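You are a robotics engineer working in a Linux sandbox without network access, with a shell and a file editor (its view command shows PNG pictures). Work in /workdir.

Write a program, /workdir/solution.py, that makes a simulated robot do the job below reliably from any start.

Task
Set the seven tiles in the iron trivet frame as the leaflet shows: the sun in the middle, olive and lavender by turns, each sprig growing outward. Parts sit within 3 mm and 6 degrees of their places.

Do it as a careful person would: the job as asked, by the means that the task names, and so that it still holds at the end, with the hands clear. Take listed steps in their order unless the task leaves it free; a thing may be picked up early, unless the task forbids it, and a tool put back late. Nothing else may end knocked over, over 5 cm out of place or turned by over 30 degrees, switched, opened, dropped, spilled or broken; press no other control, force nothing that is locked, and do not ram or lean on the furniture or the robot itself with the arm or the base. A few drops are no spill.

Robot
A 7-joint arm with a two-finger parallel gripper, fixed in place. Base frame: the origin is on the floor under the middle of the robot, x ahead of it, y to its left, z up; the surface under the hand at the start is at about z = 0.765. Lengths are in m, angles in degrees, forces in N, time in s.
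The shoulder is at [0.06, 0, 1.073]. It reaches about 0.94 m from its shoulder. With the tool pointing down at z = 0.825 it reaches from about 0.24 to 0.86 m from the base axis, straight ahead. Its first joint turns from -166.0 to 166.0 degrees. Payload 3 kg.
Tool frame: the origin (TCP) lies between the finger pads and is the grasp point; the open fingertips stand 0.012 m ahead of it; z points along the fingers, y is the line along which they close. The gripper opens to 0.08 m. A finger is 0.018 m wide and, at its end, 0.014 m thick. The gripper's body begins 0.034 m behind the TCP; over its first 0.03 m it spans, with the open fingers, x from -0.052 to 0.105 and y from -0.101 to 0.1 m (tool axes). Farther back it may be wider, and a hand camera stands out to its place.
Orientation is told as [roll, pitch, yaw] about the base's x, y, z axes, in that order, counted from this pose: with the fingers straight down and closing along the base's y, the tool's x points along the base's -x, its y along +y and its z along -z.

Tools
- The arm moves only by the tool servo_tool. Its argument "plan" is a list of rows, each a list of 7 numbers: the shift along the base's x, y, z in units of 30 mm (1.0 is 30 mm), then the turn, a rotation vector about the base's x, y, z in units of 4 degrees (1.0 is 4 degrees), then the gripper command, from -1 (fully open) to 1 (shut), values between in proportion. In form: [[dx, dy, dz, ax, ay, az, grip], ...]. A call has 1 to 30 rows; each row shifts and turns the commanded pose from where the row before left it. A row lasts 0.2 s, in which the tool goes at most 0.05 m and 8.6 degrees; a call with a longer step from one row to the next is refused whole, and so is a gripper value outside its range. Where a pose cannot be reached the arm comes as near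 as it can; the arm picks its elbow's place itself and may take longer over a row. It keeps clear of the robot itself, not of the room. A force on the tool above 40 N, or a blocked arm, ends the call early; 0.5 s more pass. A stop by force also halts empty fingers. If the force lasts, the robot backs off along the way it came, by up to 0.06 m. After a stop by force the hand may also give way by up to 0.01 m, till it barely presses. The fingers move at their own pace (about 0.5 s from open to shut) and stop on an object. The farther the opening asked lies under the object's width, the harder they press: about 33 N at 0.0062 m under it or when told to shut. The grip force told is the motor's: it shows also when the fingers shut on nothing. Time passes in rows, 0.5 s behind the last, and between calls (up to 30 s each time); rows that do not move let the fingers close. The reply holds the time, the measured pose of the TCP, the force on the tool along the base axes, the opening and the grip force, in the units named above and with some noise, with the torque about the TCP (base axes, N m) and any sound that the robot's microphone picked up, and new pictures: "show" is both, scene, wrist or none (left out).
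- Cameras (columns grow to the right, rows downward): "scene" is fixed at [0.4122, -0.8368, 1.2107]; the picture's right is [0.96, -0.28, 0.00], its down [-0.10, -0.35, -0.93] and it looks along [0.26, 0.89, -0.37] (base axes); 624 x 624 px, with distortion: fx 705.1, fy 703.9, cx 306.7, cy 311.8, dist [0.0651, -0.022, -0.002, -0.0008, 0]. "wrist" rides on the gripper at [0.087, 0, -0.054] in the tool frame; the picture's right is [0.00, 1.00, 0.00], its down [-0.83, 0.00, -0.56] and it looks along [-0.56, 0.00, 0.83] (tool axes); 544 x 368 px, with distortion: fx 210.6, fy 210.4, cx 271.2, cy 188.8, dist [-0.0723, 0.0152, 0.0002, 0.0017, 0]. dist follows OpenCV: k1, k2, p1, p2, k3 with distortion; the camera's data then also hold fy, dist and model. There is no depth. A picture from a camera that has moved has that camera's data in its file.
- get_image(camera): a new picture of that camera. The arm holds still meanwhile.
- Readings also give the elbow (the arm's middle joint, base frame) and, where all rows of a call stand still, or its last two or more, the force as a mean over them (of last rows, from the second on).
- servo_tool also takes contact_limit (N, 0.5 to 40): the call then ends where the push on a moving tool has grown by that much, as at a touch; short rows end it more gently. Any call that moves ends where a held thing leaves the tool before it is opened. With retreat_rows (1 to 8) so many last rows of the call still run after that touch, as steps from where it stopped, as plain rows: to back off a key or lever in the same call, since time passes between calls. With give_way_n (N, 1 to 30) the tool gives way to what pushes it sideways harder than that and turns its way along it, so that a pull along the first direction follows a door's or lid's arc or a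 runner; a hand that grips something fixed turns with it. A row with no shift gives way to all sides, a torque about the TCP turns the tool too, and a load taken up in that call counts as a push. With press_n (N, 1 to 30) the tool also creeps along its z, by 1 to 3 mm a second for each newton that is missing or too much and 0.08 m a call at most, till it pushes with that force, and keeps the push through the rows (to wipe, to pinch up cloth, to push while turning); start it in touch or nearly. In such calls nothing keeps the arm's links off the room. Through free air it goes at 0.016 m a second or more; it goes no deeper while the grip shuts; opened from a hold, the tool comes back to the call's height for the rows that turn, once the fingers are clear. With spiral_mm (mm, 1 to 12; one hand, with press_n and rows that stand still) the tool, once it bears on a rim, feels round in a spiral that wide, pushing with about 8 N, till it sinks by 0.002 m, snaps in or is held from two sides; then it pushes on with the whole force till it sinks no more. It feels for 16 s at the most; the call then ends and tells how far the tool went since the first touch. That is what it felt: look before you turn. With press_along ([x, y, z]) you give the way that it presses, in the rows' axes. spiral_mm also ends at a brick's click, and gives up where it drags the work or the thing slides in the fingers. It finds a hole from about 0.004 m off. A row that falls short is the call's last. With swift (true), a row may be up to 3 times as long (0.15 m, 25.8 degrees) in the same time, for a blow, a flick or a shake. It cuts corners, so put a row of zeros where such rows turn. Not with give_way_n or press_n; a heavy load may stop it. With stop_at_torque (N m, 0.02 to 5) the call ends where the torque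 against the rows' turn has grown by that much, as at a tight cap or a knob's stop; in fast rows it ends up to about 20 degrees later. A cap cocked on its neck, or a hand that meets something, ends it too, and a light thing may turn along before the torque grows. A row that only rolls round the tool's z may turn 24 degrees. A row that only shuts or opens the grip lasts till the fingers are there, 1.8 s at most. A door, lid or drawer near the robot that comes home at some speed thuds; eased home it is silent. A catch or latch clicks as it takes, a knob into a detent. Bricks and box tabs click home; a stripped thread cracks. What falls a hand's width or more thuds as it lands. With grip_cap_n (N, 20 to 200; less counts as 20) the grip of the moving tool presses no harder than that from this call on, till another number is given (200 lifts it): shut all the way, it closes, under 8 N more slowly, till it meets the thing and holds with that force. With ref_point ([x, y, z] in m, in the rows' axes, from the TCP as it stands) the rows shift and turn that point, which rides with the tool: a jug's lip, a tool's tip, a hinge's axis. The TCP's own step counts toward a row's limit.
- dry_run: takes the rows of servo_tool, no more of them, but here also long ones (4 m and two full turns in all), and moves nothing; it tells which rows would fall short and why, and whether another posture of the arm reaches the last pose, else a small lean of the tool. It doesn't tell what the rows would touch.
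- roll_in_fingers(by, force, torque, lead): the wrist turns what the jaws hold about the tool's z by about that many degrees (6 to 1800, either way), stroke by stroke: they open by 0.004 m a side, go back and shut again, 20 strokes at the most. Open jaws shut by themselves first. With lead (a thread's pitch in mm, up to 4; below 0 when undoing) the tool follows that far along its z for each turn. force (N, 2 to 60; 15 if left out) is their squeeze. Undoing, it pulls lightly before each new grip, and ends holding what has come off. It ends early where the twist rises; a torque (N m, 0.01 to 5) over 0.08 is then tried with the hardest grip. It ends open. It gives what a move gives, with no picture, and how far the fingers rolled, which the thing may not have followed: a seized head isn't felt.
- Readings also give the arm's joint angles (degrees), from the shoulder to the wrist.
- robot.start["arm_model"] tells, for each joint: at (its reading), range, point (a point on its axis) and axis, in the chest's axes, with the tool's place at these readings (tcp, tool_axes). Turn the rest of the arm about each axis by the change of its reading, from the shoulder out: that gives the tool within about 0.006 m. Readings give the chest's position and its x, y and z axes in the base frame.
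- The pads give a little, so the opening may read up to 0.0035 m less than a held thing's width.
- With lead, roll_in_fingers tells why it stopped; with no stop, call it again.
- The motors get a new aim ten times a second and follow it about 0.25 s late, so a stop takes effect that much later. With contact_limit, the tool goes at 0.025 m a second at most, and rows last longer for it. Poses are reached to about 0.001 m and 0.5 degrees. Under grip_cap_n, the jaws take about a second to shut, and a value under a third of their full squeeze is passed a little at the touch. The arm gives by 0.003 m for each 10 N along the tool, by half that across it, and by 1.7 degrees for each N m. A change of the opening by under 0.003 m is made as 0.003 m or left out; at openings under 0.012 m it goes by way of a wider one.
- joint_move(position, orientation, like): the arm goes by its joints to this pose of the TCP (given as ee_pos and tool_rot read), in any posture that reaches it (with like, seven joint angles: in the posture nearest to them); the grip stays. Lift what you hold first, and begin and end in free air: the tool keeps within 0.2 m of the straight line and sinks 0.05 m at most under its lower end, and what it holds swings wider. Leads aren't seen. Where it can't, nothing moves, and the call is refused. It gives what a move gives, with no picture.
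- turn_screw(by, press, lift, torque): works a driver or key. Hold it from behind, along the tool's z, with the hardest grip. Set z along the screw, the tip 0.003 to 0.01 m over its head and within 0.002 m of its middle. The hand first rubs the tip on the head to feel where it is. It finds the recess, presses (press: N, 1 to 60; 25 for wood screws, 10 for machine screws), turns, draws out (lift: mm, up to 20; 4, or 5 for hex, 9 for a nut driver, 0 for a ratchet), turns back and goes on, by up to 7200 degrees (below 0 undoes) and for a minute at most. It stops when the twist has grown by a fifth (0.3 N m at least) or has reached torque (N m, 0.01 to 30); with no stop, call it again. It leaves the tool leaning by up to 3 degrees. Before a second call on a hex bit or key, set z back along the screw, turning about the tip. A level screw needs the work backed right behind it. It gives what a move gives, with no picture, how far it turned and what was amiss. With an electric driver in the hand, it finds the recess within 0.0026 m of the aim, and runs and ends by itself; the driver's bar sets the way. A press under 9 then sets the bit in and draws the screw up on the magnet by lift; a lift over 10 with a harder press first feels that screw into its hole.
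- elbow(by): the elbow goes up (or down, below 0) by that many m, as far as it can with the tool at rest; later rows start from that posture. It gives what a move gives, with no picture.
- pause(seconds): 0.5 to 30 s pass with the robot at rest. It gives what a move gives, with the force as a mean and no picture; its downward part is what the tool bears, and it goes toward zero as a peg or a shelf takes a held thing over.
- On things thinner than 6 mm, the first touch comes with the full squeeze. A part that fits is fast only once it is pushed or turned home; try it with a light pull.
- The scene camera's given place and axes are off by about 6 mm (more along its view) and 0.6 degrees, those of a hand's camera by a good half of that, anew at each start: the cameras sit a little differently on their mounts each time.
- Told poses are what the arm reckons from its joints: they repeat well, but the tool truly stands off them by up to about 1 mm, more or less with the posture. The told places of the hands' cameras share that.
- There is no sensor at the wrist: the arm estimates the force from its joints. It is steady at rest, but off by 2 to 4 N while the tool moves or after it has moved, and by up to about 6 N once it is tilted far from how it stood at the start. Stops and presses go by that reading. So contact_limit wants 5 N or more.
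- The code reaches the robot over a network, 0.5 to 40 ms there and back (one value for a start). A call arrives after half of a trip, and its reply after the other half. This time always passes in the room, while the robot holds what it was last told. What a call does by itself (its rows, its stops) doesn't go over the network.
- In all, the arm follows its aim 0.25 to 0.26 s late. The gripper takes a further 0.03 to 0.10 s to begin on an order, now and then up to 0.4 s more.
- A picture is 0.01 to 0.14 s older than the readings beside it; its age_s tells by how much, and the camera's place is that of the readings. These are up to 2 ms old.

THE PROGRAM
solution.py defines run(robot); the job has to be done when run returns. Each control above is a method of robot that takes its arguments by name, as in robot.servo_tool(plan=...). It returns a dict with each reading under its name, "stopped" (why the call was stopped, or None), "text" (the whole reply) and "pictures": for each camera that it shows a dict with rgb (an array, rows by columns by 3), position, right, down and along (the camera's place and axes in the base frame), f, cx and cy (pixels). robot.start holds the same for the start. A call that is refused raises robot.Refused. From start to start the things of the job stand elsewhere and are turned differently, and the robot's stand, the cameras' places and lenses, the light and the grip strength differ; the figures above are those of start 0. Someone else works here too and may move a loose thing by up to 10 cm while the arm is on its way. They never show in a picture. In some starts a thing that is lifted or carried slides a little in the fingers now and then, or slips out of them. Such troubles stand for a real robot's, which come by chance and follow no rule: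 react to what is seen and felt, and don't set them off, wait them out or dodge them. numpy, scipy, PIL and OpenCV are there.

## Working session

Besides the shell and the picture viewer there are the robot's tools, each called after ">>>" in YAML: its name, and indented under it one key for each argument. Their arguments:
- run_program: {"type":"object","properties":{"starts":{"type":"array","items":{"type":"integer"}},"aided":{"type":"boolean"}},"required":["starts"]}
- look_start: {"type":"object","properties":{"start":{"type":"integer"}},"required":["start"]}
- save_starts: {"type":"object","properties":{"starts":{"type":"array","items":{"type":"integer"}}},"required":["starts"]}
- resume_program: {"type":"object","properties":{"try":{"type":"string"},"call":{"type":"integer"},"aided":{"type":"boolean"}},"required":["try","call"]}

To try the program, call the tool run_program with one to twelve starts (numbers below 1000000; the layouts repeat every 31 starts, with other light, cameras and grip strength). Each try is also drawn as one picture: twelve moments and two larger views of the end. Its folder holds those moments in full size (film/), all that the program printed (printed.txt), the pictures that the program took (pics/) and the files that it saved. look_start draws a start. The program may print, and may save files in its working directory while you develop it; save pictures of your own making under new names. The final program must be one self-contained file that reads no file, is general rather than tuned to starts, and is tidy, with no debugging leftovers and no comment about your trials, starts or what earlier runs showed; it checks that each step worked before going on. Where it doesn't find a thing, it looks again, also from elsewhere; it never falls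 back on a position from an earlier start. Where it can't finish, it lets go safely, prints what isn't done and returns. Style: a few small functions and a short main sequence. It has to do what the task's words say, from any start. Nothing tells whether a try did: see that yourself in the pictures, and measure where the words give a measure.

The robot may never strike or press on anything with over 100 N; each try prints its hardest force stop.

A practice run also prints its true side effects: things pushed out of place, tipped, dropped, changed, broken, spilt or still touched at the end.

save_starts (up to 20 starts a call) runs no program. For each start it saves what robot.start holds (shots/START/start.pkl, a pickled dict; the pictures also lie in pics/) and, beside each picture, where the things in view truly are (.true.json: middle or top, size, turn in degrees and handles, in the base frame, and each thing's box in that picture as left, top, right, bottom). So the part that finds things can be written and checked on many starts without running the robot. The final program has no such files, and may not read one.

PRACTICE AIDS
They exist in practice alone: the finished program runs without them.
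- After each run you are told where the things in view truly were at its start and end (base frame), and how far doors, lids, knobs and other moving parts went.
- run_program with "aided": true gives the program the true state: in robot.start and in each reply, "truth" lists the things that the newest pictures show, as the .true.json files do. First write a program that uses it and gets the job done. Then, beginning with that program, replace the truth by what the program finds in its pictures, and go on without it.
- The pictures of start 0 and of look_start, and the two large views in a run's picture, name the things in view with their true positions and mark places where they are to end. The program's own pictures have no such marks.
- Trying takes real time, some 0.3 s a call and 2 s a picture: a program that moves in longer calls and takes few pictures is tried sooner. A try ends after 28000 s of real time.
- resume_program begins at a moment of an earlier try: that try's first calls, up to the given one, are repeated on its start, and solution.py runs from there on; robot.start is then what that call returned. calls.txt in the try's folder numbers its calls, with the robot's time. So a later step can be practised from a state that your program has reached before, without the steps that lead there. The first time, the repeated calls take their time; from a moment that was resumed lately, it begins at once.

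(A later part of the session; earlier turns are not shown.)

View /workdir/pics/lost16.png

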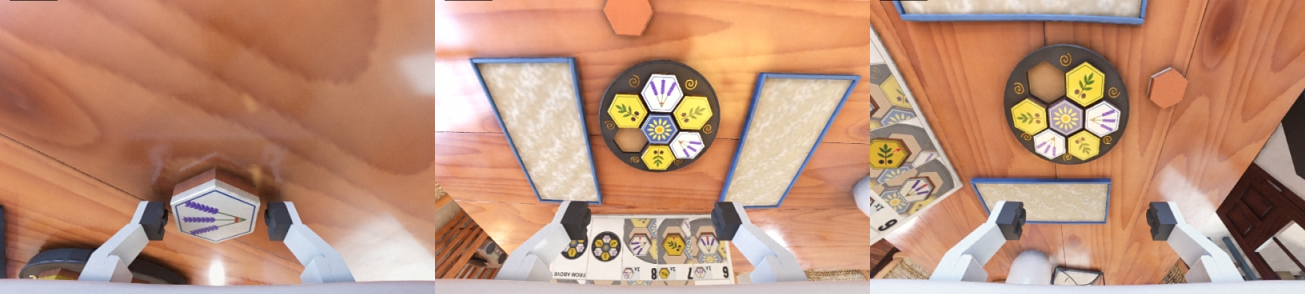

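```bash
cd /workdir/dev && ls -la && cat build.sh && cat p2_job.py
```

```text
total 452
drwxr-xr-x 2 agent agent  4096 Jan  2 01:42 .
drwxr-xr-x 8 agent agent  4096 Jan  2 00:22 ..
-rw-r--r-- 1 agent agent   674 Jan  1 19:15 X.pkl
-rwxr-xr-x 1 agent agent   225 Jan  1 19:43 build.sh
-rw-r--r-- 1 agent agent  2446 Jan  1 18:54 cal0.py
-rw-r--r-- 1 agent agent  2770 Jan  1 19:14 cal1.py
-rw-r--r-- 1 agent agent 38163 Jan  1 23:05 cand_018.py
-rw-r--r-- 1 agent agent   810 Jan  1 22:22 chk.py
-rw-r--r-- 1 agent agent 38405 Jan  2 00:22 core.py
-rw-r--r-- 1 agent agent 35449 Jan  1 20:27 core_old.py
-rw-r--r-- 1 agent agent   317 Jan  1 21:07 ed.py
-rw-r--r-- 1 agent agent 37668 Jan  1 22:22 good_014.py
-rwxr-xr-x 1 agent agent   160 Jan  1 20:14 lg.sh
-rw-r--r-- 1 agent agent   232 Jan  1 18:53 load.py
-rw-r--r-- 1 agent agent   773 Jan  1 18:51 mont.py
-rw-r--r-- 1 agent agent  2069 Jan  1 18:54 motion.py
-rw-r--r-- 1 agent agent   533 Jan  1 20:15 ovl.py
-rw-r--r-- 1 agent agent 16878 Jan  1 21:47 p1_b.py
-rw-r--r-- 1 agent agent 16129 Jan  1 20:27 p1_old.py
-rw-r--r-- 1 agent agent 17667 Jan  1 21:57 p1_vision.py
-rw-r--r-- 1 agent agent 19798 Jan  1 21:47 p2_b.py
-rw-r--r-- 1 agent agent 20738 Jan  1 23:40 p2_job.py
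-rw-r--r-- 1 agent agent 19320 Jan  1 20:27 p2_old.py
-rw-r--r-- 1 agent agent  2984 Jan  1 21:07 p3_dev.py
-rw-r--r-- 1 agent agent   195 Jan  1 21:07 p4_drop.py
-rw-r--r-- 1 agent agent  1585 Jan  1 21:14 p4_fault.py
-rw-r--r-- 1 agent agent   849 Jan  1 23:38 p5_probe.py
-rw-r--r-- 1 agent agent   198 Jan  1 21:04 show.sh
-rw-r--r-- 1 agent agent   636 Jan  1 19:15 t0.py
-rw-r--r-- 1 agent agent   595 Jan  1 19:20 t1.py
-rw-r--r-- 1 agent agent   884 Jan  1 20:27 t10.py
-rw-r--r-- 1 agent agent  1298 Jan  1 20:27 t11.py
-rw-r--r-- 1 agent agent   147 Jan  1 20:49 t12.py
-rw-r--r-- 1 agent agent   745 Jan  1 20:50 t13.py
-rw-r--r-- 1 agent agent   255 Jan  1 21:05 t14.py
-rw-r--r-- 1 agent agent   714 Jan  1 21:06 t15.py
-rw-r--r-- 1 agent agent  1302 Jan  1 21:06 t16.py
-rw-r--r-- 1 agent agent   366 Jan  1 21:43 t17.py
-rw-r--r-- 1 agent agent   503 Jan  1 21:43 t18.py
-rw-r--r-- 1 agent agent  1137 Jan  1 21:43 t19.py
-rw-r--r-- 1 agent agent  2163 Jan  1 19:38 t2.py
-rw-r--r-- 1 agent agent   906 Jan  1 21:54 t20.py
-rw-r--r-- 1 agent agent   405 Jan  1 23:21 t21.py
-rw-r--r-- 1 agent agent  1092 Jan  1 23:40 t22.py
-rw-r--r-- 1 agent agent   360 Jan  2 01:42 t23.py
-rw-r--r-- 1 agent agent  2007 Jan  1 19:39 t3.py
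-rw-r--r-- 1 agent agent   531 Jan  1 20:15 t4.py
-rw-r--r-- 1 agent agent  2889 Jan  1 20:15 t5.py
-rw-r--r-- 1 agent agent  3546 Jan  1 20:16 t6.py
-rw-r--r-- 1 agent agent   657 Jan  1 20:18 t7.py
-rw-r--r-- 1 agent agent  3356 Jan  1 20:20 t8.py
-rw-r--r-- 1 agent agent   726 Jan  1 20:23 t9.py
-rw-r--r-- 1 agent agent  1329 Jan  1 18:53 v0.py
-rw-r--r-- 1 agent agent   280 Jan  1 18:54 x0.npy
#!/bin/bash
cd /workdir/dev
cat p1_vision.py p2_job.py > core.py
if [ "$1" = dev ]; then cat core.py p3_dev.py > ../solution.py; else cp core.py ../solution.py; fi
python3 -m py_compile ../solution.py && wc -l ../solution.py


# ------------------------------------------------------------------ motion

class Retry(Exception):
    """A step did not work; the job goes on from a fresh look."""


def raised(p, height):
    return pose(z=height) @ p


def bearing(p):
    return np.degrees(np.arctan2(p[1, 3] - SHOULDER[1], p[0, 3] - SHOULDER[0]))


def wrist_turn(hand):
    """The hand's yaw against the arm, unwrapped about the middle of the last joint's range."""
    return wrap(yaw_of(hand) - bearing(hand) - 45) + 45


def stretch(hand):
    """The distance from shoulder to wrist, as a share of what the arm can span."""
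    x, y, z = apply(inv(hand), SHOULDER)
    return np.hypot(np.hypot(x, y) - 0.088, z - 0.207) / 0.719


def strain(hand):
    """How near a pose comes to the limits of the arm and the wrist: 0 within easy reach, 1 at a limit."""
    return max(0.0, (stretch(hand) - 0.988) / 0.008, (abs(wrist_turn(hand) - 42) - 153) / 9)


def can_seat(hand):
    return tilt_of(hand) < 13 and strain(hand) < 0.25


def drawn_in(hand):
    """This pose, moved toward the robot as far as it takes to reach it easily."""
    for _ in range(60):
        if stretch(hand) < 0.98:
            break
        hand = pose(*-0.005 * fan(bearing(hand))) @ hand
    return hand


class Arm:
    def __init__(self, robot):
        self.robot, self.reading = robot, robot.start
        self.aim = self.pose
        self.grip = -1.0
        self.hold = None  # the held tile, in the hand's axes
        self.mount = np.eye(4)

    @property
    def pose(self):
        return hand_pose(self.reading)

    def rows_to(self, goal, step):
        """Rows that spin the hand about its own axis, within the wrist's range, while that axis swings to the goal."""
        spin = wrist_turn(goal) - wrist_turn(self.aim) + wrap(bearing(goal) - bearing(self.aim))
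        swing = Rotation.from_matrix((goal @ inv(self.aim @ pose(yaw=spin)))[:3, :3]).as_rotvec(degrees=True)
        shift = goal[:3, 3] - self.aim[:3, 3]
        count = int(max(norm(shift) / step, (abs(spin) + norm(swing)) / 7)) + 1
        share = np.linspace(0, 1, count + 1)[:, None]
        path = Rotation.from_rotvec(share * swing, True) * Rotation.from_rotvec(share * spin * self.aim[:3, 2], True)
        turns = (path[1:] * path[:-1].inv()).as_rotvec(degrees=True)
        return [[*map(float, shift / count / 0.03), *map(float, t / 4), self.grip] for t in turns]

    def move(self, goal, step=BRISK, feel=False):
        """Go straight to the goal. With feel, a touch ends the move; tells whether one did."""
        rows = self.rows_to(goal, step) + [[0.0] * 6 + [self.grip]]
        for first in range(0, len(rows), 30):
            self.reading = self.robot.servo_tool(plan=rows[first:first + 30], **({"contact_limit": 7} if feel else {}))
            if self.reading["stopped"]:
                break
        stopped, miss = self.reading["stopped"], inv(goal) @ self.pose
        if stopped or norm(miss[:3, 3]) > 0.005:
            self.aim = self.pose
        else:  # joint friction leaves a small error, which the next move makes up for
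            self.aim = goal @ nudge(0.6 * np.r_[miss[:3, 3], Rotation.from_matrix(miss[:3, :3]).as_rotvec()])
        if self.hold and not self.holds():
            self.hold = None
            raise Retry("the tile slipped from the fingers")
        if not (feel and stopped) and norm(miss[:3, 3]) > 0.005:
            raise Retry(f"the hand did not arrive ({stopped})")
        return bool(stopped)

    def settle(self, goal, within=0.0003):
        for _ in range(6):
            self.move(goal, SLOW)
            if apart(self.pose, goal) < within and abs(self.pose[2, 3] - goal[2, 3]) < 0.0005:
                break

    def jaws(self, opening):
        grip = 1 - 2 * opening / WIDE
        if grip != self.grip:
            self.grip = grip
            self.reading = self.robot.servo_tool(plan=[[0.0] * 6 + [grip]])

    def holds(self):
        return abs(self.reading["finger_gap"] - 2 * TILE_HALF) < 0.004

    def look(self):
        self.reading = self.robot.servo_tool(plan=[[0.0] * 6 + [self.grip]], show="wrist")
        return View(self.reading, "wrist", self.mount)

    def look_at(self, spot, height, turn=0.0):
        """Look steeply down on a spot, with the TCP this high above it."""
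        hand = pose(*spot[:3, 3], bearing(spot) + turn) @ pose(0.067 - 0.35 * height, 0, height)
        self.move(drawn_in(hand))
        return self.look()

    def held(self):
        return Tile(self.hold.kind, self.pose @ self.hold.pose)

    def hand_for(self, tile_pose):
        return tile_pose @ inv(self.hold.pose)

    def check_hold(self):
        """Measure how the tile sits in the fingers, unless glare hides it; gives the picture."""
        view = self.look()
        seen = find_again(view, self.held())
        if seen:
            self.hold = Tile(seen.kind, inv(self.pose) @ seen.pose)
        return view


# ------------------------------------------------------------ choosing grips

def grip_on_tile(side, lean, depth):
    """The hand, in a tile's axes, with its pads on two opposite flats."""
    drop = depth - FINGER_HALF * abs(np.sin(np.radians(lean)))
    return pose(z=-drop, yaw=30 + 60 * side, pitch=lean) @ pose(z=TIP)


def fingertips(hand, opening):
    ys = opening / 2 + np.array([0, FINGER_THICK / 2, FINGER_THICK])
    return apply(hand @ pose(z=-TIP), grid([-FINGER_HALF, 0, FINGER_HALF], np.r_[-ys, ys]).reshape(-1, 3))


def hand_body(hand):
    corners = [[x, y, 0.034] for x in (-0.032, 0.032) for y in (-0.1, 0.1)]
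    return apply(hand, corners + [[0.052, 0, 0.034], [-0.105, -0.02, 0.04], [-0.105, 0.02, 0.04]])


def finger_room(hand, opening, tiles, frame):
    """How far the fingertips keep off the table, the frame and these tiles."""
    tips = fingertips(hand, opening)
    x, y, z = apply(inv(frame), tips).T
    gaps = [z + FLOOR_HEIGHT, np.maximum(np.hypot(x, y) - FRAME_RADIUS, z - WALL_HEIGHT)]
    for local in (apply(inv(t.pose), tips) for t in tiles):
        gaps.append(np.maximum(hex_radius(local) - TILE_HALF, local[:, 2]))
    return np.min(gaps)


# --------------------------------------------------------------------- job

class Job:
    def __init__(self, robot):
        self.arm = Arm(robot)
        self.frame = self.bench = None  # the frame now, and as it first stood
        self.done = set()  # the cells that are filled
        self.seen, self.loose = [], []  # the tiles of the last survey, and those of them that are not seated
        self.tried = []  # hand poses already used for the present cell
        self.stray = None  # where to look first: a tile left the fingers there, or wants a closer look

    def seated(self):
        return [Tile(LEAFLET[c], seat_of(self.frame, c)) for c in self.done]

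    def empty_cells(self):
        return [c for c in range(len(CELLS)) if c not in self.done]

    def close_in(self, frame):
        """Come down over a frame that was spotted from afar, and fit it. None if it is not there."""
        for height in (0.24, 0.12):
            view = self.arm.look_at(frame, height)
            frame = spot_frame(view, frame, 0.15)
            if frame is None:
                return None
        return self.calibrate([view], frame)

    def calibrate(self, views, frame):
        """Fit the camera's mount together with the empty frame; gives the frame, or None."""
        fit = fit_frame(views, frame, self.empty_cells(), calibrate=True)
        if fit:
            self.arm.mount = self.arm.mount @ fit[1]
        return fit and fit[0]

    def search_frame(self):
        """Look for the empty frame from here, then ahead and to both sides."""
        for way in (None, 0, 45, -45):
            if way is not None:
                self.arm.move(pose(SHOULDER[0], yaw=way) @ pose(0.45, 0, 1.07))
            first = spot_frame(self.arm.look(), pose(0.45, 0, TABLE_Z + FLOOR_HEIGHT), 0.75)
            frame = self.close_in(first) if first is not None and stretch(raised(first, 0.05)) < 1 else None
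            if frame is not None:
                frame = facing(frame, bearing(first))
                self.bench = pose(*first[:3, 3], yaw_of(frame)) if self.bench is None else self.bench
                return frame
        raise Retry("the frame is not to be seen")

    def prepare(self):
        """Find the frame, feel how high its floor is, and calibrate the camera on it."""
        arm = self.arm
        frame = self.search_frame()
        arm.move(raised(frame, TIP + 0.02))
        arm.jaws(0.0)
        arm.move(raised(frame, TIP + 0.007), SLOW, feel=True)
        touched = arm.move(raised(frame, TIP - 0.006), CREEP, feel=True)
        frame[2, 3] = self.bench[2, 3] = arm.pose[2, 3] - TIP
        arm.move(raised(frame, 0.05))
        arm.jaws(WIDE)
        views = [arm.look_at(frame, *place) for place in ((0.06, -60), (0.12, 0), (0.06, 50), (0.08, 120))]
        fitted = self.calibrate(views, frame) if touched else None
        if fitted is None or apart(fitted, frame) > 0.009:
            raise Retry("the frame did not stay in its place")
        self.frame = fitted

    def follow_frame(self, view):
        """Look closer if the frame seems to have been moved. Tells whether it has been seen."""
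        def moved():
            return frame is not None and max(apart(frame @ cell, self.frame @ cell) for cell in CELLS) > 0.005

        frame = spot_frame(view, self.frame, 0.15)
        if moved():
            frame = spot_frame(self.arm.look_at(frame, 0.14), frame, 0.15)
        if moved():
            self.frame = frame
        return frame is not None

    def scan(self, spot, height, turn):
        """Note the tiles seen from one viewpoint. Tells whether the frame has been seen."""
        view = self.arm.look_at(spot, height, turn)
        frame_seen = self.follow_frame(view)
        level = raised(self.bench, TILE_THICK - 0.002)
        for tile in find_tiles(view, level, *WORK_AREA) + find_leaning_tiles(view, pose(*spot[:2, 3], level[2, 3])):
            if not among(tile, self.seen, 0.025):
                self.seen.append(tile)
        self.loose = [t for t in self.seen if not among(t, self.seated(), 0.014)]
        return frame_seen

    def seek_stray(self, kind):
        """Look at the stray tile's place from one side after another."""
        for turn in (0, 90, 170, -80):
            self.scan(self.stray, 0.18, turn)
            if any(t.kind == kind and apart(t.pose, self.stray) < 0.12 for t in self.loose):
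                return

    def survey(self, kind):
        """Look from one viewpoint after another until the frame and a loose tile of this kind are seen."""
        self.seen, frame_seen = [], False
        if self.stray is not None:
            self.seek_stray(kind)
        for x, y, turn in VIEWPOINTS:
            frame_seen |= self.scan(self.bench @ pose(x, y), 0.24, turn)
            if frame_seen and any(t.kind == kind for t in self.loose):
                return
        raise Retry(f"no loose {kind} tile is to be seen" if frame_seen else "the frame is not to be seen")

    def awkward(self, hand):
        """What a hand pose costs; 100 or more if it will not do."""
        x, _, z = apply(inv(self.bench), hand_body(hand)).T
        fails = strain(hand) > 1 or z.min() < WALL_HEIGHT
        near_things = 60 * max(0.0, (x - z / 2).max() - 0.22) + 700 * max(0.0, TILE_THICK + 0.002 - z.min())
        near_limits = 6 * strain(hand) + 30 * max(0.0, stretch(hand) - 0.96) + abs(wrist_turn(hand) - 20) / 200
        return 100 * fails + near_things + near_limits

    def drop_height(self, hand):
        """How far above its seat the tile is when a finger comes down on a neighbour; 0 if none does."""
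        boxed_in = finger_room(hand, EASED, self.seated(), self.frame) < 0.002
        return boxed_in * max(0.0, seat_of(self.frame, 0)[2, 3] - fingertips(hand, EASED)[:, 2].min())

    def grip_cost(self, tile, side, lean, depth, cell):
        grip = grip_on_tile(side, lean, depth)
        start, end = tile.pose @ grip, seat_of(self.frame, cell) @ grip
        others = [t for t in self.loose if not among(t, [tile], 0.001)] + self.seated()
        tight = np.clip(0.004 - finger_room(start, AJAR, others, self.frame), 0, 0.02)
        again = sum(apart(h, start) < 0.02 and abs(wrap(yaw_of(h) - yaw_of(start))) < 25 for h in self.tried)
        taking = self.awkward(start) + abs(lean) / 10 + 10 * (depth == SHALLOW) + 3000 * tight + 3 * again
        seating = self.awkward(end) + 500 * self.drop_height(end) if can_seat(end) else 9
        on_frame = apart(tile.pose, self.frame) < FRAME_RADIUS + TILE_HALF
        strayed = self.stray is not None and apart(tile.pose, self.stray) < 0.08
        return taking + seating - 60 * on_frame - 15 * strayed

    def choose_grip(self, cell):
        """The best loose tile for this cell and the grip on it; one that was dropped or laid down goes first."""
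        tiles = [t for t in self.loose if t.kind == LEAFLET[cell]]
        if LEAFLET[cell] == "sun":
            tiles = [Tile(t.kind, facing(t.pose, yaw_of(self.frame))) for t in tiles]
        styles = [(lean, DEEP) for lean in range(-42, 43, 6)] + [(lean, SHALLOW) for lean in (-6, 0, 6)]
        options = [(t, side, *style) for t in tiles for side in range(6) for style in styles]
        tile, *style = min(options, key=lambda option: self.grip_cost(*option, cell))
        grip = grip_on_tile(*style)
        if self.awkward(tile.pose @ grip) >= 100:
            self.stray = tile.pose
            raise Retry(f"the {tile.kind} tile is out of reach")
        return tile, grip

    def measure(self, tile):
        """A loose tile's pose from close by."""
        seen = find_again(self.arm.look(), tile)
        if not seen or among(seen, self.seated(), 0.008):
            raise Retry(f"the {tile.kind} tile is not where it was seen")
        return Tile(seen.kind, pose(*seen.pose[:3, 3], yaw_of(seen.pose))) if tilt_of(seen.pose) < 3 else seen

    def pick(self, cell):
        """Take a tile for this cell by two flats and lift it."""
        arm = self.arm
        tile, grip = self.choose_grip(cell)
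        self.tried.append(tile.pose @ grip)
        self.stray = None
        arm.move(raised(tile.pose @ grip, 0.055))
        tile = self.measure(tile)
        arm.jaws(AJAR)
        arm.move(raised(tile.pose @ grip, 0.02))
        if arm.move(tile.pose @ grip, SLOW, feel=True):
            raise Retry("a finger touched something beside the tile")
        tile = self.measure(tile)
        arm.settle(tile.pose @ grip, 0.001)
        arm.jaws(0.0)
        if not arm.holds():
            raise Retry("the jaws did not close on two flats")
        arm.hold = Tile(tile.kind, inv(grip))
        self.lift()

    def lift(self):
        """Raise the held tile until it clears the seated ones."""
        rise = seat_of(self.frame, 0)[2, 3] + CARRY - self.arm.held().pose[2, 3]
        self.arm.move(raised(self.arm.pose, max(rise, 0.012)), STEADY)

    def seating_pose(self, cell):
        hand = self.arm.hand_for(seat_of(self.frame, cell))
        if not can_seat(hand):
            raise Retry("the tile needs another grip")
        return hand

    def aim_at(self, cell):
        """Hold the tile just past its cell, and measure both in one picture."""
        hand = self.seating_pose(cell)
        self.arm.move(drawn_in(pose(*0.05 * fan(yaw_of(hand))) @ raised(hand, CARRY)))
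        view = self.arm.check_hold()
        in_the_way = self.seated() + [self.arm.held()]
        fit = fit_frame([view], self.frame, self.empty_cells(), in_the_way)
        fit = fit and fit_frame([view], fit[0], [cell], in_the_way)
        if not fit:
            raise Retry("the cell is not where it was")
        self.frame = fit[0]

    def over_cell(self, hand):
        """The hand raised until the tile is just above the walls and the fingers above its neighbours."""
        return raised(hand, max(WALL_HEIGHT + 0.002, self.drop_height(hand) + 0.0015))

    def insert(self, cell):
        """Lower the tile between its cell's walls and let go, or let go just over them where a finger has no room."""
        arm = self.arm
        for _ in range(3):
            self.aim_at(cell)
            hand = self.seating_pose(cell)
            arm.move(raised(hand, CARRY))
            if not arm.move(self.over_cell(hand), SLOW, feel=True):
                arm.check_hold()
                hand = self.seating_pose(cell)
                arm.settle(self.over_cell(hand))
                if self.drop_height(hand) > WALL_HEIGHT - 0.001:
                    return self.release()
                arm.move(raised(hand, -0.003), CREEP, feel=True)
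                if arm.pose[2, 3] - hand[2, 3] < WALL_HEIGHT:
                    return self.release()
            self.lift()
        raise Retry("the tile does not go into its cell")

    def release(self):
        arm = self.arm
        self.stray, arm.hold = arm.held().pose, None
        arm.jaws(EASED)
        arm.move(raised(arm.pose, 0.045), STEADY)
        arm.jaws(WIDE)

    def put_down(self):
        """Lay the held tile on the free table before the frame, to be taken anew."""
        def room(spot):
            return min([0.1, apart(spot, self.frame) - 0.06] + [apart(spot, t.pose) for t in self.loose])

        arm = self.arm
        self.lift()
        arm.check_hold()
        spot = max((self.bench @ pose(-0.2, y, TILE_THICK - FLOOR_HEIGHT) for y in (0, 0.1, -0.1)), key=room)
        hand = arm.hand_for(pose(*spot[:3, 3], yaw_of(arm.held().pose) + bearing(spot) - bearing(arm.pose)))
        arm.move(raised(hand, CARRY + FLOOR_HEIGHT))
        if not arm.move(raised(hand, 0.005), SLOW, feel=True):
            arm.move(raised(hand, -0.004), CREEP, feel=True)
        self.release()

    def let_go(self):
        """End with open, empty fingers above the things."""
        arm = self.arm
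        if arm.hold:
            self.put_down()
        if arm.reading["finger_gap"] > 0.01:
            arm.jaws(np.clip(arm.reading["finger_gap"] + 0.004, EASED, WIDE))
        else:
            self.stray = pose(*arm.pose[:2, 3], TABLE_Z + 0.024)
        arm.move(raised(arm.pose, max(0.0, TABLE_Z + 0.09 - arm.pose[2, 3])), STEADY)
        arm.jaws(WIDE)

    def recover(self):
        for _ in range(3):
            try:
                return self.let_go()
            except (Retry, self.arm.robot.Refused) as why:
                print("while letting go:", why)

    def sits_right(self, view, cell):
        """Whether the right tile lies on this cell's floor, the right way round; None if it is not made out."""
        seat = seat_of(self.frame, cell)
        tile = find_again(view, Tile(LEAFLET[cell], seat))
        if not tile:
            return None
        return bool(apply(inv(seat) @ tile.pose, CORNERS)[:, 2].max() < 0.0025 and apart(seat, tile.pose) < 0.008)

    def inspect(self, cell):
        for turn in (wrist_turn(self.arm.pose), 0, 90, 170):
            verdict = self.sits_right(self.arm.look_at(seat_of(self.frame, cell), 0.05, turn), cell)
            if verdict is not None:
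                return verdict
        return False

    def set_tile(self, cell):
        self.survey(LEAFLET[cell])
        fell_in = among(Tile(LEAFLET[cell], seat_of(self.frame, cell)), self.loose, 0.012) and self.inspect(cell)
        if not fell_in:
            self.pick(cell)
            self.insert(cell)
            if not self.inspect(cell):
                raise Retry("the tile is not down in its cell")
        self.done.add(cell)
        self.tried, self.stray = [], None
        print(f"set tile {cell + 1} of 7 ({LEAFLET[cell]})")

    def check_all(self):
        """Look the whole trivet over; a cell that is not right counts as empty again."""
        self.follow_frame(self.arm.look_at(self.frame, 0.2))
        view = self.arm.look_at(self.frame, 0.07)
        self.done = {c for c in sorted(self.done) if self.sits_right(view, c) or self.inspect(c)}
        if self.empty_cells():
            raise Retry("not every tile sits right")


def run(robot):
    job, setbacks = Job(robot), Counter()
    while setbacks[len(job.done)] < 10:
        try:
            if job.frame is None:
                job.prepare()
            while job.empty_cells():
                job.set_tile(job.empty_cells()[0])
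            job.check_all()
            job.arm.move(drawn_in(raised(job.arm.pose, 0.1)))
            print("all seven tiles are set")
            return
        except (Retry, robot.Refused) as why:
            print("setback:", why)
            setbacks[len(job.done)] += 1
            job.recover()
    print("not done:", ", ".join(f"tile {c + 1} ({LEAFLET[c]})" for c in job.empty_cells()) or "the last check")
```

```bash
cd /workdir/dev && cat p1_vision.py; cat chk.py
```

```text
"""Set the seven tiles in the trivet frame, in the leaflet's order.

Poses are 4x4 matrices in the base frame (m, degrees), all with z up:
  hand:  origin at the TCP, x away from the camera, jaws closing along y;
  tile:  origin in the middle of its face, x the way its sprig grows;
  frame: origin on the floor of the middle cell, x toward the first olive.
"""
from collections import Counter, namedtuple
from functools import lru_cache
from itertools import islice

import cv2
import numpy as np
from numpy.linalg import inv, norm
from scipy.ndimage import gaussian_filter1d
from scipy.optimize import least_squares
from scipy.spatial.transform import Rotation

TABLE_Z = 0.765
TILE_HALF, TILE_THICK = 0.025, 0.016
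FRAME_RADIUS, FLOOR_HEIGHT, WALL_HEIGHT = 0.096, 0.012, 0.0045
CELL_PITCH, CELL_HALF = 0.0545, 0.02575
LEAFLET = ["sun"] + ["olive", "lavender"] * 3  # the middle, then anticlockwise from the far cell

SHOULDER = np.array([0.06, 0.0, 1.073])
TIP, FINGER_HALF, FINGER_THICK = 0.012, 0.009, 0.014
WIDE, AJAR, EASED = 0.08, 0.064, 0.056  # jaw openings: to look, to go round a tile, to let go
DEEP, SHALLOW = 0.008, 0.003  # how far the fingertips reach below a tile's face
CARRY = 0.032  # a carried tile's height above its seat
BRISK, STEADY, SLOW, CREEP = 0.03, 0.012, 0.004, 0.0005  # travel per row
WORK_AREA = (-0.32, 0.25), (-0.42, 0.42)  # about the frame; farther back stands the leaflet
VIEWPOINTS = [(0.05, 0, 0), (0.08, 0.15, 0), (0.08, -0.15, 0), (-0.12, 0, 0), (0, 0.15, 70), (0, -0.15, 70),
              (0, -0.15, 170), (0, 0.15, -70), (-0.15, 0.15, 40), (-0.15, -0.15, 40)]  # x, y, turn of the hand

Tile = namedtuple("Tile", "kind pose match", defaults=[1.0])


# ---------------------------------------------------------------- geometry

def pose(x=0.0, y=0.0, z=0.0, yaw=0.0, pitch=0.0, roll=0.0):
    out = np.eye(4)
    out[:3, :3] = Rotation.from_euler("xyz", [roll, pitch, yaw], degrees=True).as_matrix()
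    out[:3, 3] = x, y, z
    return out


def nudge(six):
    """The pose of a shift and a rotation vector (radians)."""
    out = pose(*six[:3])
    out[:3, :3] = Rotation.from_rotvec(six[3:]).as_matrix()
    return out


def apply(p, points):
    return np.asarray(points) @ p[:3, :3].T + p[:3, 3]


def yaw_of(p):
    return np.degrees(np.arctan2(p[1, 0], p[0, 0]))


def tilt_of(p):
    return np.degrees(np.arccos(min(p[2, 2], 1.0)))


def wrap(angle, period=360.0):
    return (angle + period / 2) % period - period / 2


def facing(hexagon, yaw):
    """Of a hexagon's six like poses, the one nearest to this yaw."""
    return hexagon @ pose(yaw=60 * round(wrap(yaw - yaw_of(hexagon)) / 60))


def apart(a, b):
    """Level distance between two poses."""
    return norm(a[:2, 3] - b[:2, 3])


def fan(angles):
    """Level unit vectors."""
    a = np.radians(angles)
    return np.stack([np.cos(a), np.sin(a), 0 * a], -1)


def grid(xs, ys):
    x, y = np.meshgrid(xs, ys)
    return np.stack([x, y, 0 * x], -1)


FLATS = fan(np.arange(0, 360, 60))
CORNERS = fan(np.arange(30, 360, 60)) * TILE_HALF / np.cos(np.pi / 6)
CELLS = [pose()] + [pose(yaw=60 * k) @ pose(CELL_PITCH) for k in range(6)]
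FACE_STEP = 0.0005
FACE = grid(*[np.arange(-60, 61) * FACE_STEP] * 2)


def hex_radius(points):
    return (points @ FLATS.T).max(-1)


def seat_of(frame, cell):
    """The pose of a tile that sits in this cell."""
    return frame @ CELLS[cell] @ pose(z=TILE_THICK)


def among(tile, tiles, within):
    return any(t.kind == tile.kind and norm(t.pose[:3, 3] - tile.pose[:3, 3]) < within for t in tiles)


def hidden(eye, points, solid, normals, offsets):
    """Which points lie, seen from eye, behind the convex solid (normals . x <= offsets)."""
    start = apply(inv(solid), eye) @ normals.T - offsets
    rate = apply(inv(solid), points) @ normals.T - offsets - start
    t = -start / np.where(abs(rate) < 1e-12, 1e-12, rate)
    return np.where(rate < 0, t, 0).max(-1) < np.where(rate >= 0, t, 1).min(-1).clip(max=1)


# ------------------------------------------------------------------ vision

class View:
    """One picture, with the camera's pose and what the hand hides of it."""

    def __init__(self, reading, camera, mount=np.eye(4)):
        shot = reading["pictures"][camera]
        self.rgb = shot["rgb"].astype(np.float32)
        self.focal = np.array([shot["f"], shot.get("fy", shot["f"])])
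        self.centre = np.array([shot["cx"], shot["cy"]])
        self.dist = shot.get("dist", np.zeros(5))
        self.told = pose(*shot["position"])
        self.told[:3, :3] = np.column_stack([shot["right"], shot["down"], shot["along"]])
        self.camera = self.told @ mount
        self.hand, self.gap = hand_pose(reading), reading["finger_gap"]

    @property
    def eye(self):
        return self.camera[:3, 3]

    def project(self, points):
        q = apply(inv(self.camera), points)
        x, y = np.moveaxis(q[..., :2] / np.maximum(q[..., 2:], 0.3 * norm(q, axis=-1)[..., None]), -1, 0)
        k1, k2, p1, p2, k3 = self.dist
        r = x * x + y * y
        bulge = 1 + r * (k1 + r * (k2 + r * k3))
        u = x * bulge + 2 * p1 * x * y + p2 * (r + 2 * x * x)
        v = y * bulge + 2 * p2 * x * y + p1 * (r + 2 * y * y)
        return (np.stack([u, v], -1) * self.focal + self.centre).astype(np.float32)

    def sample(self, points):
        """The colours at a two-dimensional array of points."""
        return cv2.remap(self.rgb, self.project(points), None, cv2.INTER_CUBIC, borderValue=(128, 128, 128))

    def sees(self, points, tiles=()):
        """Which points are in the picture, and behind neither the hand nor these tiles."""
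        pixels = self.project(points)
        seen = ((pixels > 3) & (pixels < np.array(self.rgb.shape[1::-1]) - 4)).all(-1)
        box = np.vstack([np.eye(3), -np.eye(3)])
        solids = [(self.hand @ pose(z=0.08), box, [0.028, 0.1, 0.048] * 2)]
        for side in (-1, 1):
            finger = self.hand @ pose(0, side * (self.gap / 2 + 0.011), 0.012)
            solids.append((finger, box, [0.012, 0.011, 0.026] * 2))
        prism = np.vstack([FLATS, box[[2, 5]]])
        solids += [(t.pose, prism, [TILE_HALF + 0.0015] * 6 + [0.001, TILE_THICK]) for t in tiles]
        for solid in solids:
            seen &= ~hidden(self.eye, points, *solid)
        return seen

    def pixel_size(self, point):
        return norm(point - self.eye) / self.focal[0]


def hand_pose(reading):
    return pose(*reading["ee_pos"], *reading["tool_rot"][::-1])


def leaf(foot, tip, width, power=1.0):
    """Outline of a leaf, petal or (power 0.5) oval; power 0 gives a bar."""
    foot, tip = np.array(foot, float), np.array(tip, float)
    t = np.cos(np.linspace(0, np.pi, 25))[:, None]
    spine = (foot + tip + t * (tip - foot)) / 2
    side = (1 - t * t) ** power * (tip - foot)[::-1] * [1, -1] / norm(tip - foot) * width / 2
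    return np.vstack([spine + side, (spine - side)[::-1]])


def motif(kind):
    """How red a tile's glaze is, and the shapes (mm) painted on it with their own redness."""
    def border(shade, glaze, width):
        hexagon = CORNERS[:, :2] / TILE_HALF
        return [(shade, hexagon * (22.3 + width / 2)), (glaze, hexagon * (22.3 - width / 2))]

    if kind == "sun":
        glaze, petals = 55, fan(np.arange(0, 360, 30))[:, :2]
        shapes = border(250, glaze, 1.2) + [(250, leaf((-7.5, 0), (7.5, 0), 15, 0.5))]
        shapes += [(250, leaf(8.2 * d, 19.4 * d, 4.2)) for d in petals]
    elif kind == "olive":
        glaze = 240
        shapes = border(65, glaze, 0.85) + [(65, leaf((7, 0), (20.1, 0), 4.5))]
        for s in (-1, 1):
            shapes += [(65, leaf((2, 0), (12.9, 7.5 * s), 4.6)), (65, leaf((-5.6, 0), (2.8, 10 * s), 4.6)),
                       (50, leaf((-16.3, 5.2 * s), (-8.8, 5.2 * s), 6.2, 0.5))]
        shapes += [(95, leaf((-18.7, 0), (8, 0), 1.1, 0))]
    else:
        glaze, root = 245, np.array([-18.6, 0])
        shapes = border(65, glaze, 0.85)
        for d in fan(np.array([-24, 0, 24]))[:, :2]:
            shapes += [(95, leaf(root, root + 20 * d, 0.9, 0)), (110, leaf(root + 18.6 * d, root + 38.3 * d, 5, 0.12))]
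        shapes += [(225, leaf((-12.8, -2.9), (-12.8, 2.9), 1.9, 0))]
    return glaze, shapes


@lru_cache(maxsize=None)
def face_picture(kind, blur_mm):
    """A tile's face in red light, drawn at the points of FACE."""
    glaze, shapes = motif(kind)
    canvas = np.full((1201, 1201), glaze, np.uint8)
    for shade, outline in shapes:
        cv2.fillPoly(canvas, [np.int32(np.round(outline * 20 + 600))], shade)
    return cv2.GaussianBlur(np.float32(cv2.blur(canvas, (9, 9))[::10, ::10]), None, blur_mm / 0.5)


def smooth(image, mask, blur_mm):
    """Blur an image of a face, using only the pixels in the mask."""
    total, weight = (cv2.GaussianBlur(np.float32(layer), None, blur_mm / 0.5) for layer in (image * mask, mask))
    return total / (weight + 1e-6)


def detail(image, mask, blur_mm):
    """The image less its local mean: that takes out shadow and sheen."""
    return smooth(image, mask, blur_mm) - smooth(image, mask, 3 + 2 * blur_mm)


def contrast(details, mask, blur_mm):
    return np.sqrt(smooth(details ** 2, mask, 3 + blur_mm) + 0.01 * np.mean(details[mask] ** 2) + 1e-6)


def fit_tile(view, tile):
    """Slide, turn and tilt the drawn face onto the picture. None if it does not match."""
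    at = tile.pose
    pixel = view.pixel_size(at[:3, 3])
    drawn = face_picture(tile.kind, round(max(0.2, 750 * pixel), 1))
    dy, dx = np.gradient(drawn, FACE_STEP)
    face = hex_radius(FACE) < TILE_HALF - max(0.002, 1.5 * pixel)
    for blur in [2.5] * 3 + [1.5] * 2 + [0.8] * 2 + [0.3] * 3 * int(pixel < 0.001):
        points = apply(at, FACE)
        mask = face & view.sees(points)
        if mask.sum() < 0.6 * face.sum() or tilt_of(at) > 55:
            return None
        model, seen = detail(drawn, mask, blur), detail(view.sample(points)[..., 0], mask, blur)
        seen = (seen * contrast(model, mask, blur) / contrast(seen, mask, blur))[mask]  # evens out glare
        ray = FACE - apply(inv(at), view.eye)
        slope = np.stack([dx, dy, -(dx * ray[..., 0] + dy * ray[..., 1]) / ray[..., 2]], -1)
        motions = np.concatenate([slope, np.cross(FACE, slope)], -1)
        free = [0, 1, 5] if blur > 2 else list(range(6))
        layers = [drawn, cv2.Laplacian(drawn, -1)] + [-motions[..., k] for k in free]
        terms = np.column_stack([detail(layer, mask, blur)[mask] for layer in layers])
        gain, _, *step = solution = np.linalg.lstsq(terms, seen, rcond=None)[0]
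        if not gain > 0.1:
            return None
        at = at @ nudge(np.eye(6)[:, free] @ step / max(gain, 0.7))
    match = np.corrcoef(terms[:, :2] @ solution[:2], seen)[0, 1]
    return Tile(tile.kind, at, match) if match > 0.8 else None


def best_match(image, template, mask, turns, floor):
    """Per pixel, the best normalised correlation with the turned template, and that turn."""
    weight = np.float32(mask / mask.sum())
    variance = cv2.filter2D(image ** 2, -1, weight) - cv2.filter2D(image, -1, weight) ** 2
    middle = (len(mask) - 1) / 2
    scores = []
    for turn in turns:
        spin = cv2.getRotationMatrix2D((middle, middle), -turn, 1)
        turned = cv2.warpAffine(template, spin, mask.shape, borderMode=cv2.BORDER_REPLICATE)
        scores.append(cv2.filter2D(image, -1, (turned - turned[mask].mean()) * weight) / turned[mask].std())
    return np.max(scores, 0) / np.sqrt(np.maximum(variance, 0) + floor ** 2), turns[np.argmax(scores, 0)]


def guess_tiles(view, centre, xs, ys, slope=0):
    """Where tiles may lie in a rectangle (in centre's axes), sloping down along x by so many degrees."""
    shortened = 1 - slope / 100
    area = grid(np.arange(*xs, 3 * FACE_STEP * shortened), np.arange(*ys, 3 * FACE_STEP))
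    image = cv2.GaussianBlur(view.sample(apply(centre, area))[..., 0], None, 0.7)
    disc = norm(FACE[::3, ::3], axis=-1) < 0.022
    for kind in dict.fromkeys(LEAFLET):
        turns = np.arange(0, 30 if kind == "sun" else 360, 10)
        score, turn = best_match(image, face_picture(kind, 1.6)[::3, ::3], disc, turns, 5)
        for i, j in np.argwhere((score > 0.55) & (score == cv2.dilate(score, np.ones((15, 15))))):
            yield Tile(kind, centre @ pose(*area[i, j], pitch=slope) @ pose(yaw=turn[i, j]), score[i, j])


def confirm_tiles(view, guesses, height):
    """The tiles that the best guesses turn out to be, if they lie face up at about this height."""
    tiles = []
    unclaimed = (g for g in sorted(guesses, key=lambda g: -g.match) if all(apart(g.pose, t.pose) > 0.03 for t in tiles))
    for guess in islice(unclaimed, 24):
        extras = (0, 30) if guess.kind == "sun" else (0,)  # twelve petals: only the border tells the flats
        fits = [fit_tile(view, Tile(guess.kind, guess.pose @ pose(yaw=extra))) for extra in extras]
        tiles += sorted(filter(None, fits), key=lambda t: t.match)[-1:]
    return [t for t in tiles if tilt_of(t.pose) < 50 and abs(t.pose[2, 3] - height) < 0.035]


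def find_tiles(view, centre, xs, ys):
    return confirm_tiles(view, guess_tiles(view, centre, xs, ys), centre[2, 3])


def find_leaning_tiles(view, centre):
    """Tiles that lean on something; they look shorter than those that lie flat."""
    span = (-0.15, 0.15)
    guesses = [g for way in range(0, 360, 60) for g in guess_tiles(view, centre @ pose(yaw=way), span, span, 26)]
    return [t for t in confirm_tiles(view, guesses, centre[2, 3]) if tilt_of(t.pose) > 18]


def find_again(view, tile):
    """Fit a tile that lies within a few millimetres and degrees of where it is thought to be, else None."""
    fit = fit_tile(view, tile)
    for seen in [fit] if fit else find_tiles(view, tile.pose, (-0.04, 0.04), (-0.04, 0.04)):
        at = facing(seen.pose, yaw_of(tile.pose)) if tile.kind == "sun" else seen.pose
        if among(seen, [tile], 0.02) and abs(wrap(yaw_of(at) - yaw_of(tile.pose))) < 15:
            return Tile(tile.kind, at, seen.match)
    return None


def spot_frame(view, centre, reach):
    """The frame, roughly, by its dark plate; it is sought within reach of the pose centre."""
    step = 0.002
    span = np.arange(-reach - 0.11, reach + 0.11, step)
    area, patch = grid(span, span), grid(*[np.arange(-54, 55) * step] * 2)
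    red = view.sample(apply(centre @ pose(z=WALL_HEIGHT), area))[..., 0]
    cells = np.min([hex_radius(patch - c[:3, 3]) for c in CELLS], 0) < CELL_HALF
    radius = norm(patch, axis=-1)
    image, plate = (cv2.GaussianBlur(np.float32(p), None, 1.0) for p in (red, cells | (radius > FRAME_RADIUS)))
    score, turn = best_match(image.clip(0, 170), plate, (radius > 0.04) & (radius < 0.108), np.arange(-30, 30, 3), 10)
    score[norm(area, axis=-1) > reach] = 0
    best = np.unravel_index(score.argmax(), score.shape)
    return centre @ pose(*area[best], turn[best]) if score[best] > 0.5 else None


def cork_edges(view, frame, cells, tiles, reach):
    """Where the cork should end in these cells (points, normals), and the rays on which it does."""
    along = np.cross([0, 0, 1], FLATS)
    outline = (CELL_HALF * FLATS[:, None] + along[:, None] * np.linspace(-0.01, 0.01, 5)[:, None]).reshape(-1, 3)
    points = np.vstack([outline + CELLS[c][:3, 3] for c in cells])
    normals = np.tile(FLATS.repeat(5, 0), (len(cells), 1))
    points[:, 2] = WALL_HEIGHT * (((points - apply(inv(frame), view.eye)) * normals).sum(1) < 0)
    keep = view.sees(apply(frame, points), tiles) & view.sees(apply(frame, points - 0.002 * normals), tiles)
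    points, normals = points[keep], normals[keep]
    if not keep.any():
        return points, normals, points
    offsets = np.arange(-reach, reach, 0.0001)
    lines = points[:, None] + normals[:, None] * offsets[:, None]
    aside = np.cross([0, 0, 1], normals)[:, None]
    brown = sum(view.sample(apply(frame, lines + s * aside)) @ [1, 0, -0.7] for s in np.linspace(-0.002, 0.002, 5))
    steepest = gaussian_filter1d(brown, 3, axis=1, order=1, mode="nearest").argmin(1)
    return points, normals, apply(inv(view.camera) @ frame, lines[np.arange(len(lines)), steepest])


def edge_errors(camera, frame, points, normals, rays):
    """How far each found edge lies outside its line, as an angle at the camera."""
    seen_from = inv(frame) @ camera
    eye, rays = seen_from[:3, 3], rays @ seen_from[:3, :3].T
    hits = eye + rays * (points[:, 2:] - eye[2]) / rays[:, 2:]
    return ((hits - points) * normals).sum(1) / norm(points - eye, axis=1)


def fit_frame(views, frame, cells, tiles=(), calibrate=False):
    """Fit the frame (and the camera's mount) to the edges of empty cells. None if they do not fit."""
    grain = 0.0015
    scale = np.array([0.01, 0.01, 5.0] + [0.003] * 3 + [0.006] * 3)[:9 if calibrate else 3]
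    told = [v.camera for v in views]

    def unpack(x):
        x = x * scale
        return frame @ pose(x[0], x[1], 0, x[2]), nudge(x[3:]) if calibrate else np.eye(4)

    def errors(x):
        at, mount = unpack(x)
        return np.concatenate([edge_errors(c @ mount, at, *e) / grain for c, e in zip(told, edges)] + [x])

    x = np.zeros(len(scale))
    for reach in (0.008, 0.004, 0.002, 0.002):
        at, mount = unpack(x)
        for view, camera in zip(views, told):
            view.camera = camera @ mount
        edges = [cork_edges(view, at, cells, tiles, reach) for view in views]
        if min(len(e[0]) for e in edges) < 14:
            return None
        x = least_squares(errors, x, loss="cauchy", f_scale=reach / 0.0015).x
    at, mount = unpack(x)
    share = min(np.mean(abs(edge_errors(c @ mount, at, *e)) < 3 * grain) for c, e in zip(told, edges))
    return (at, mount) if share > 0.7 else None
import sys,numpy as np
def check(line):
    name,*parts=[p.split() for p in line.split(';')]
    fx,fy,fyaw=map(float,parts[0]); worst=[0,0]; used=set(); ok=True
    for kind,x,y,z,yaw in parts[1:]:
        x,y,z,yaw=map(float,(x,y,z,yaw))
        if kind=='s': d=np.hypot(x-fx,y-fy); a=(yaw-fyaw+30)%60-30; k=-1
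        else:
            c=[(np.hypot(x-fx-.0545*np.cos(np.radians(fyaw+90+60*k)),y-fy-.0545*np.sin(np.radians(fyaw+90+60*k))),k) for k in range(6)]
            d,k=min(c); a=(yaw-fyaw-60*k+180)%360-180; ok&=(kind=='o')==(k%2==0)
        used.add(k); ok&=abs(z-.785)<.0011; worst=[max(worst[0],d*1e3),max(worst[1],abs(a))]
    print(name[0],'OK' if ok and len(used)==7 and worst[0]<3 and worst[1]<6 else 'BAD','worst %.1f mm %.0f deg'%tuple(worst))
for l in sys.stdin:
    if l.strip(): check(l)
```

```bash
cd /workdir/dev && ./build.sh && cp core.py cand_024.py && cmp ../solution.py cand_024.py && md5sum ../solution.py && grep -n "truth\|open(\|pickle\|imwrite" ../solution.py
```

```text
854 ../solution.py
18c84347bc1b33536d9c1eafed2bfcb0  ../solution.py
```

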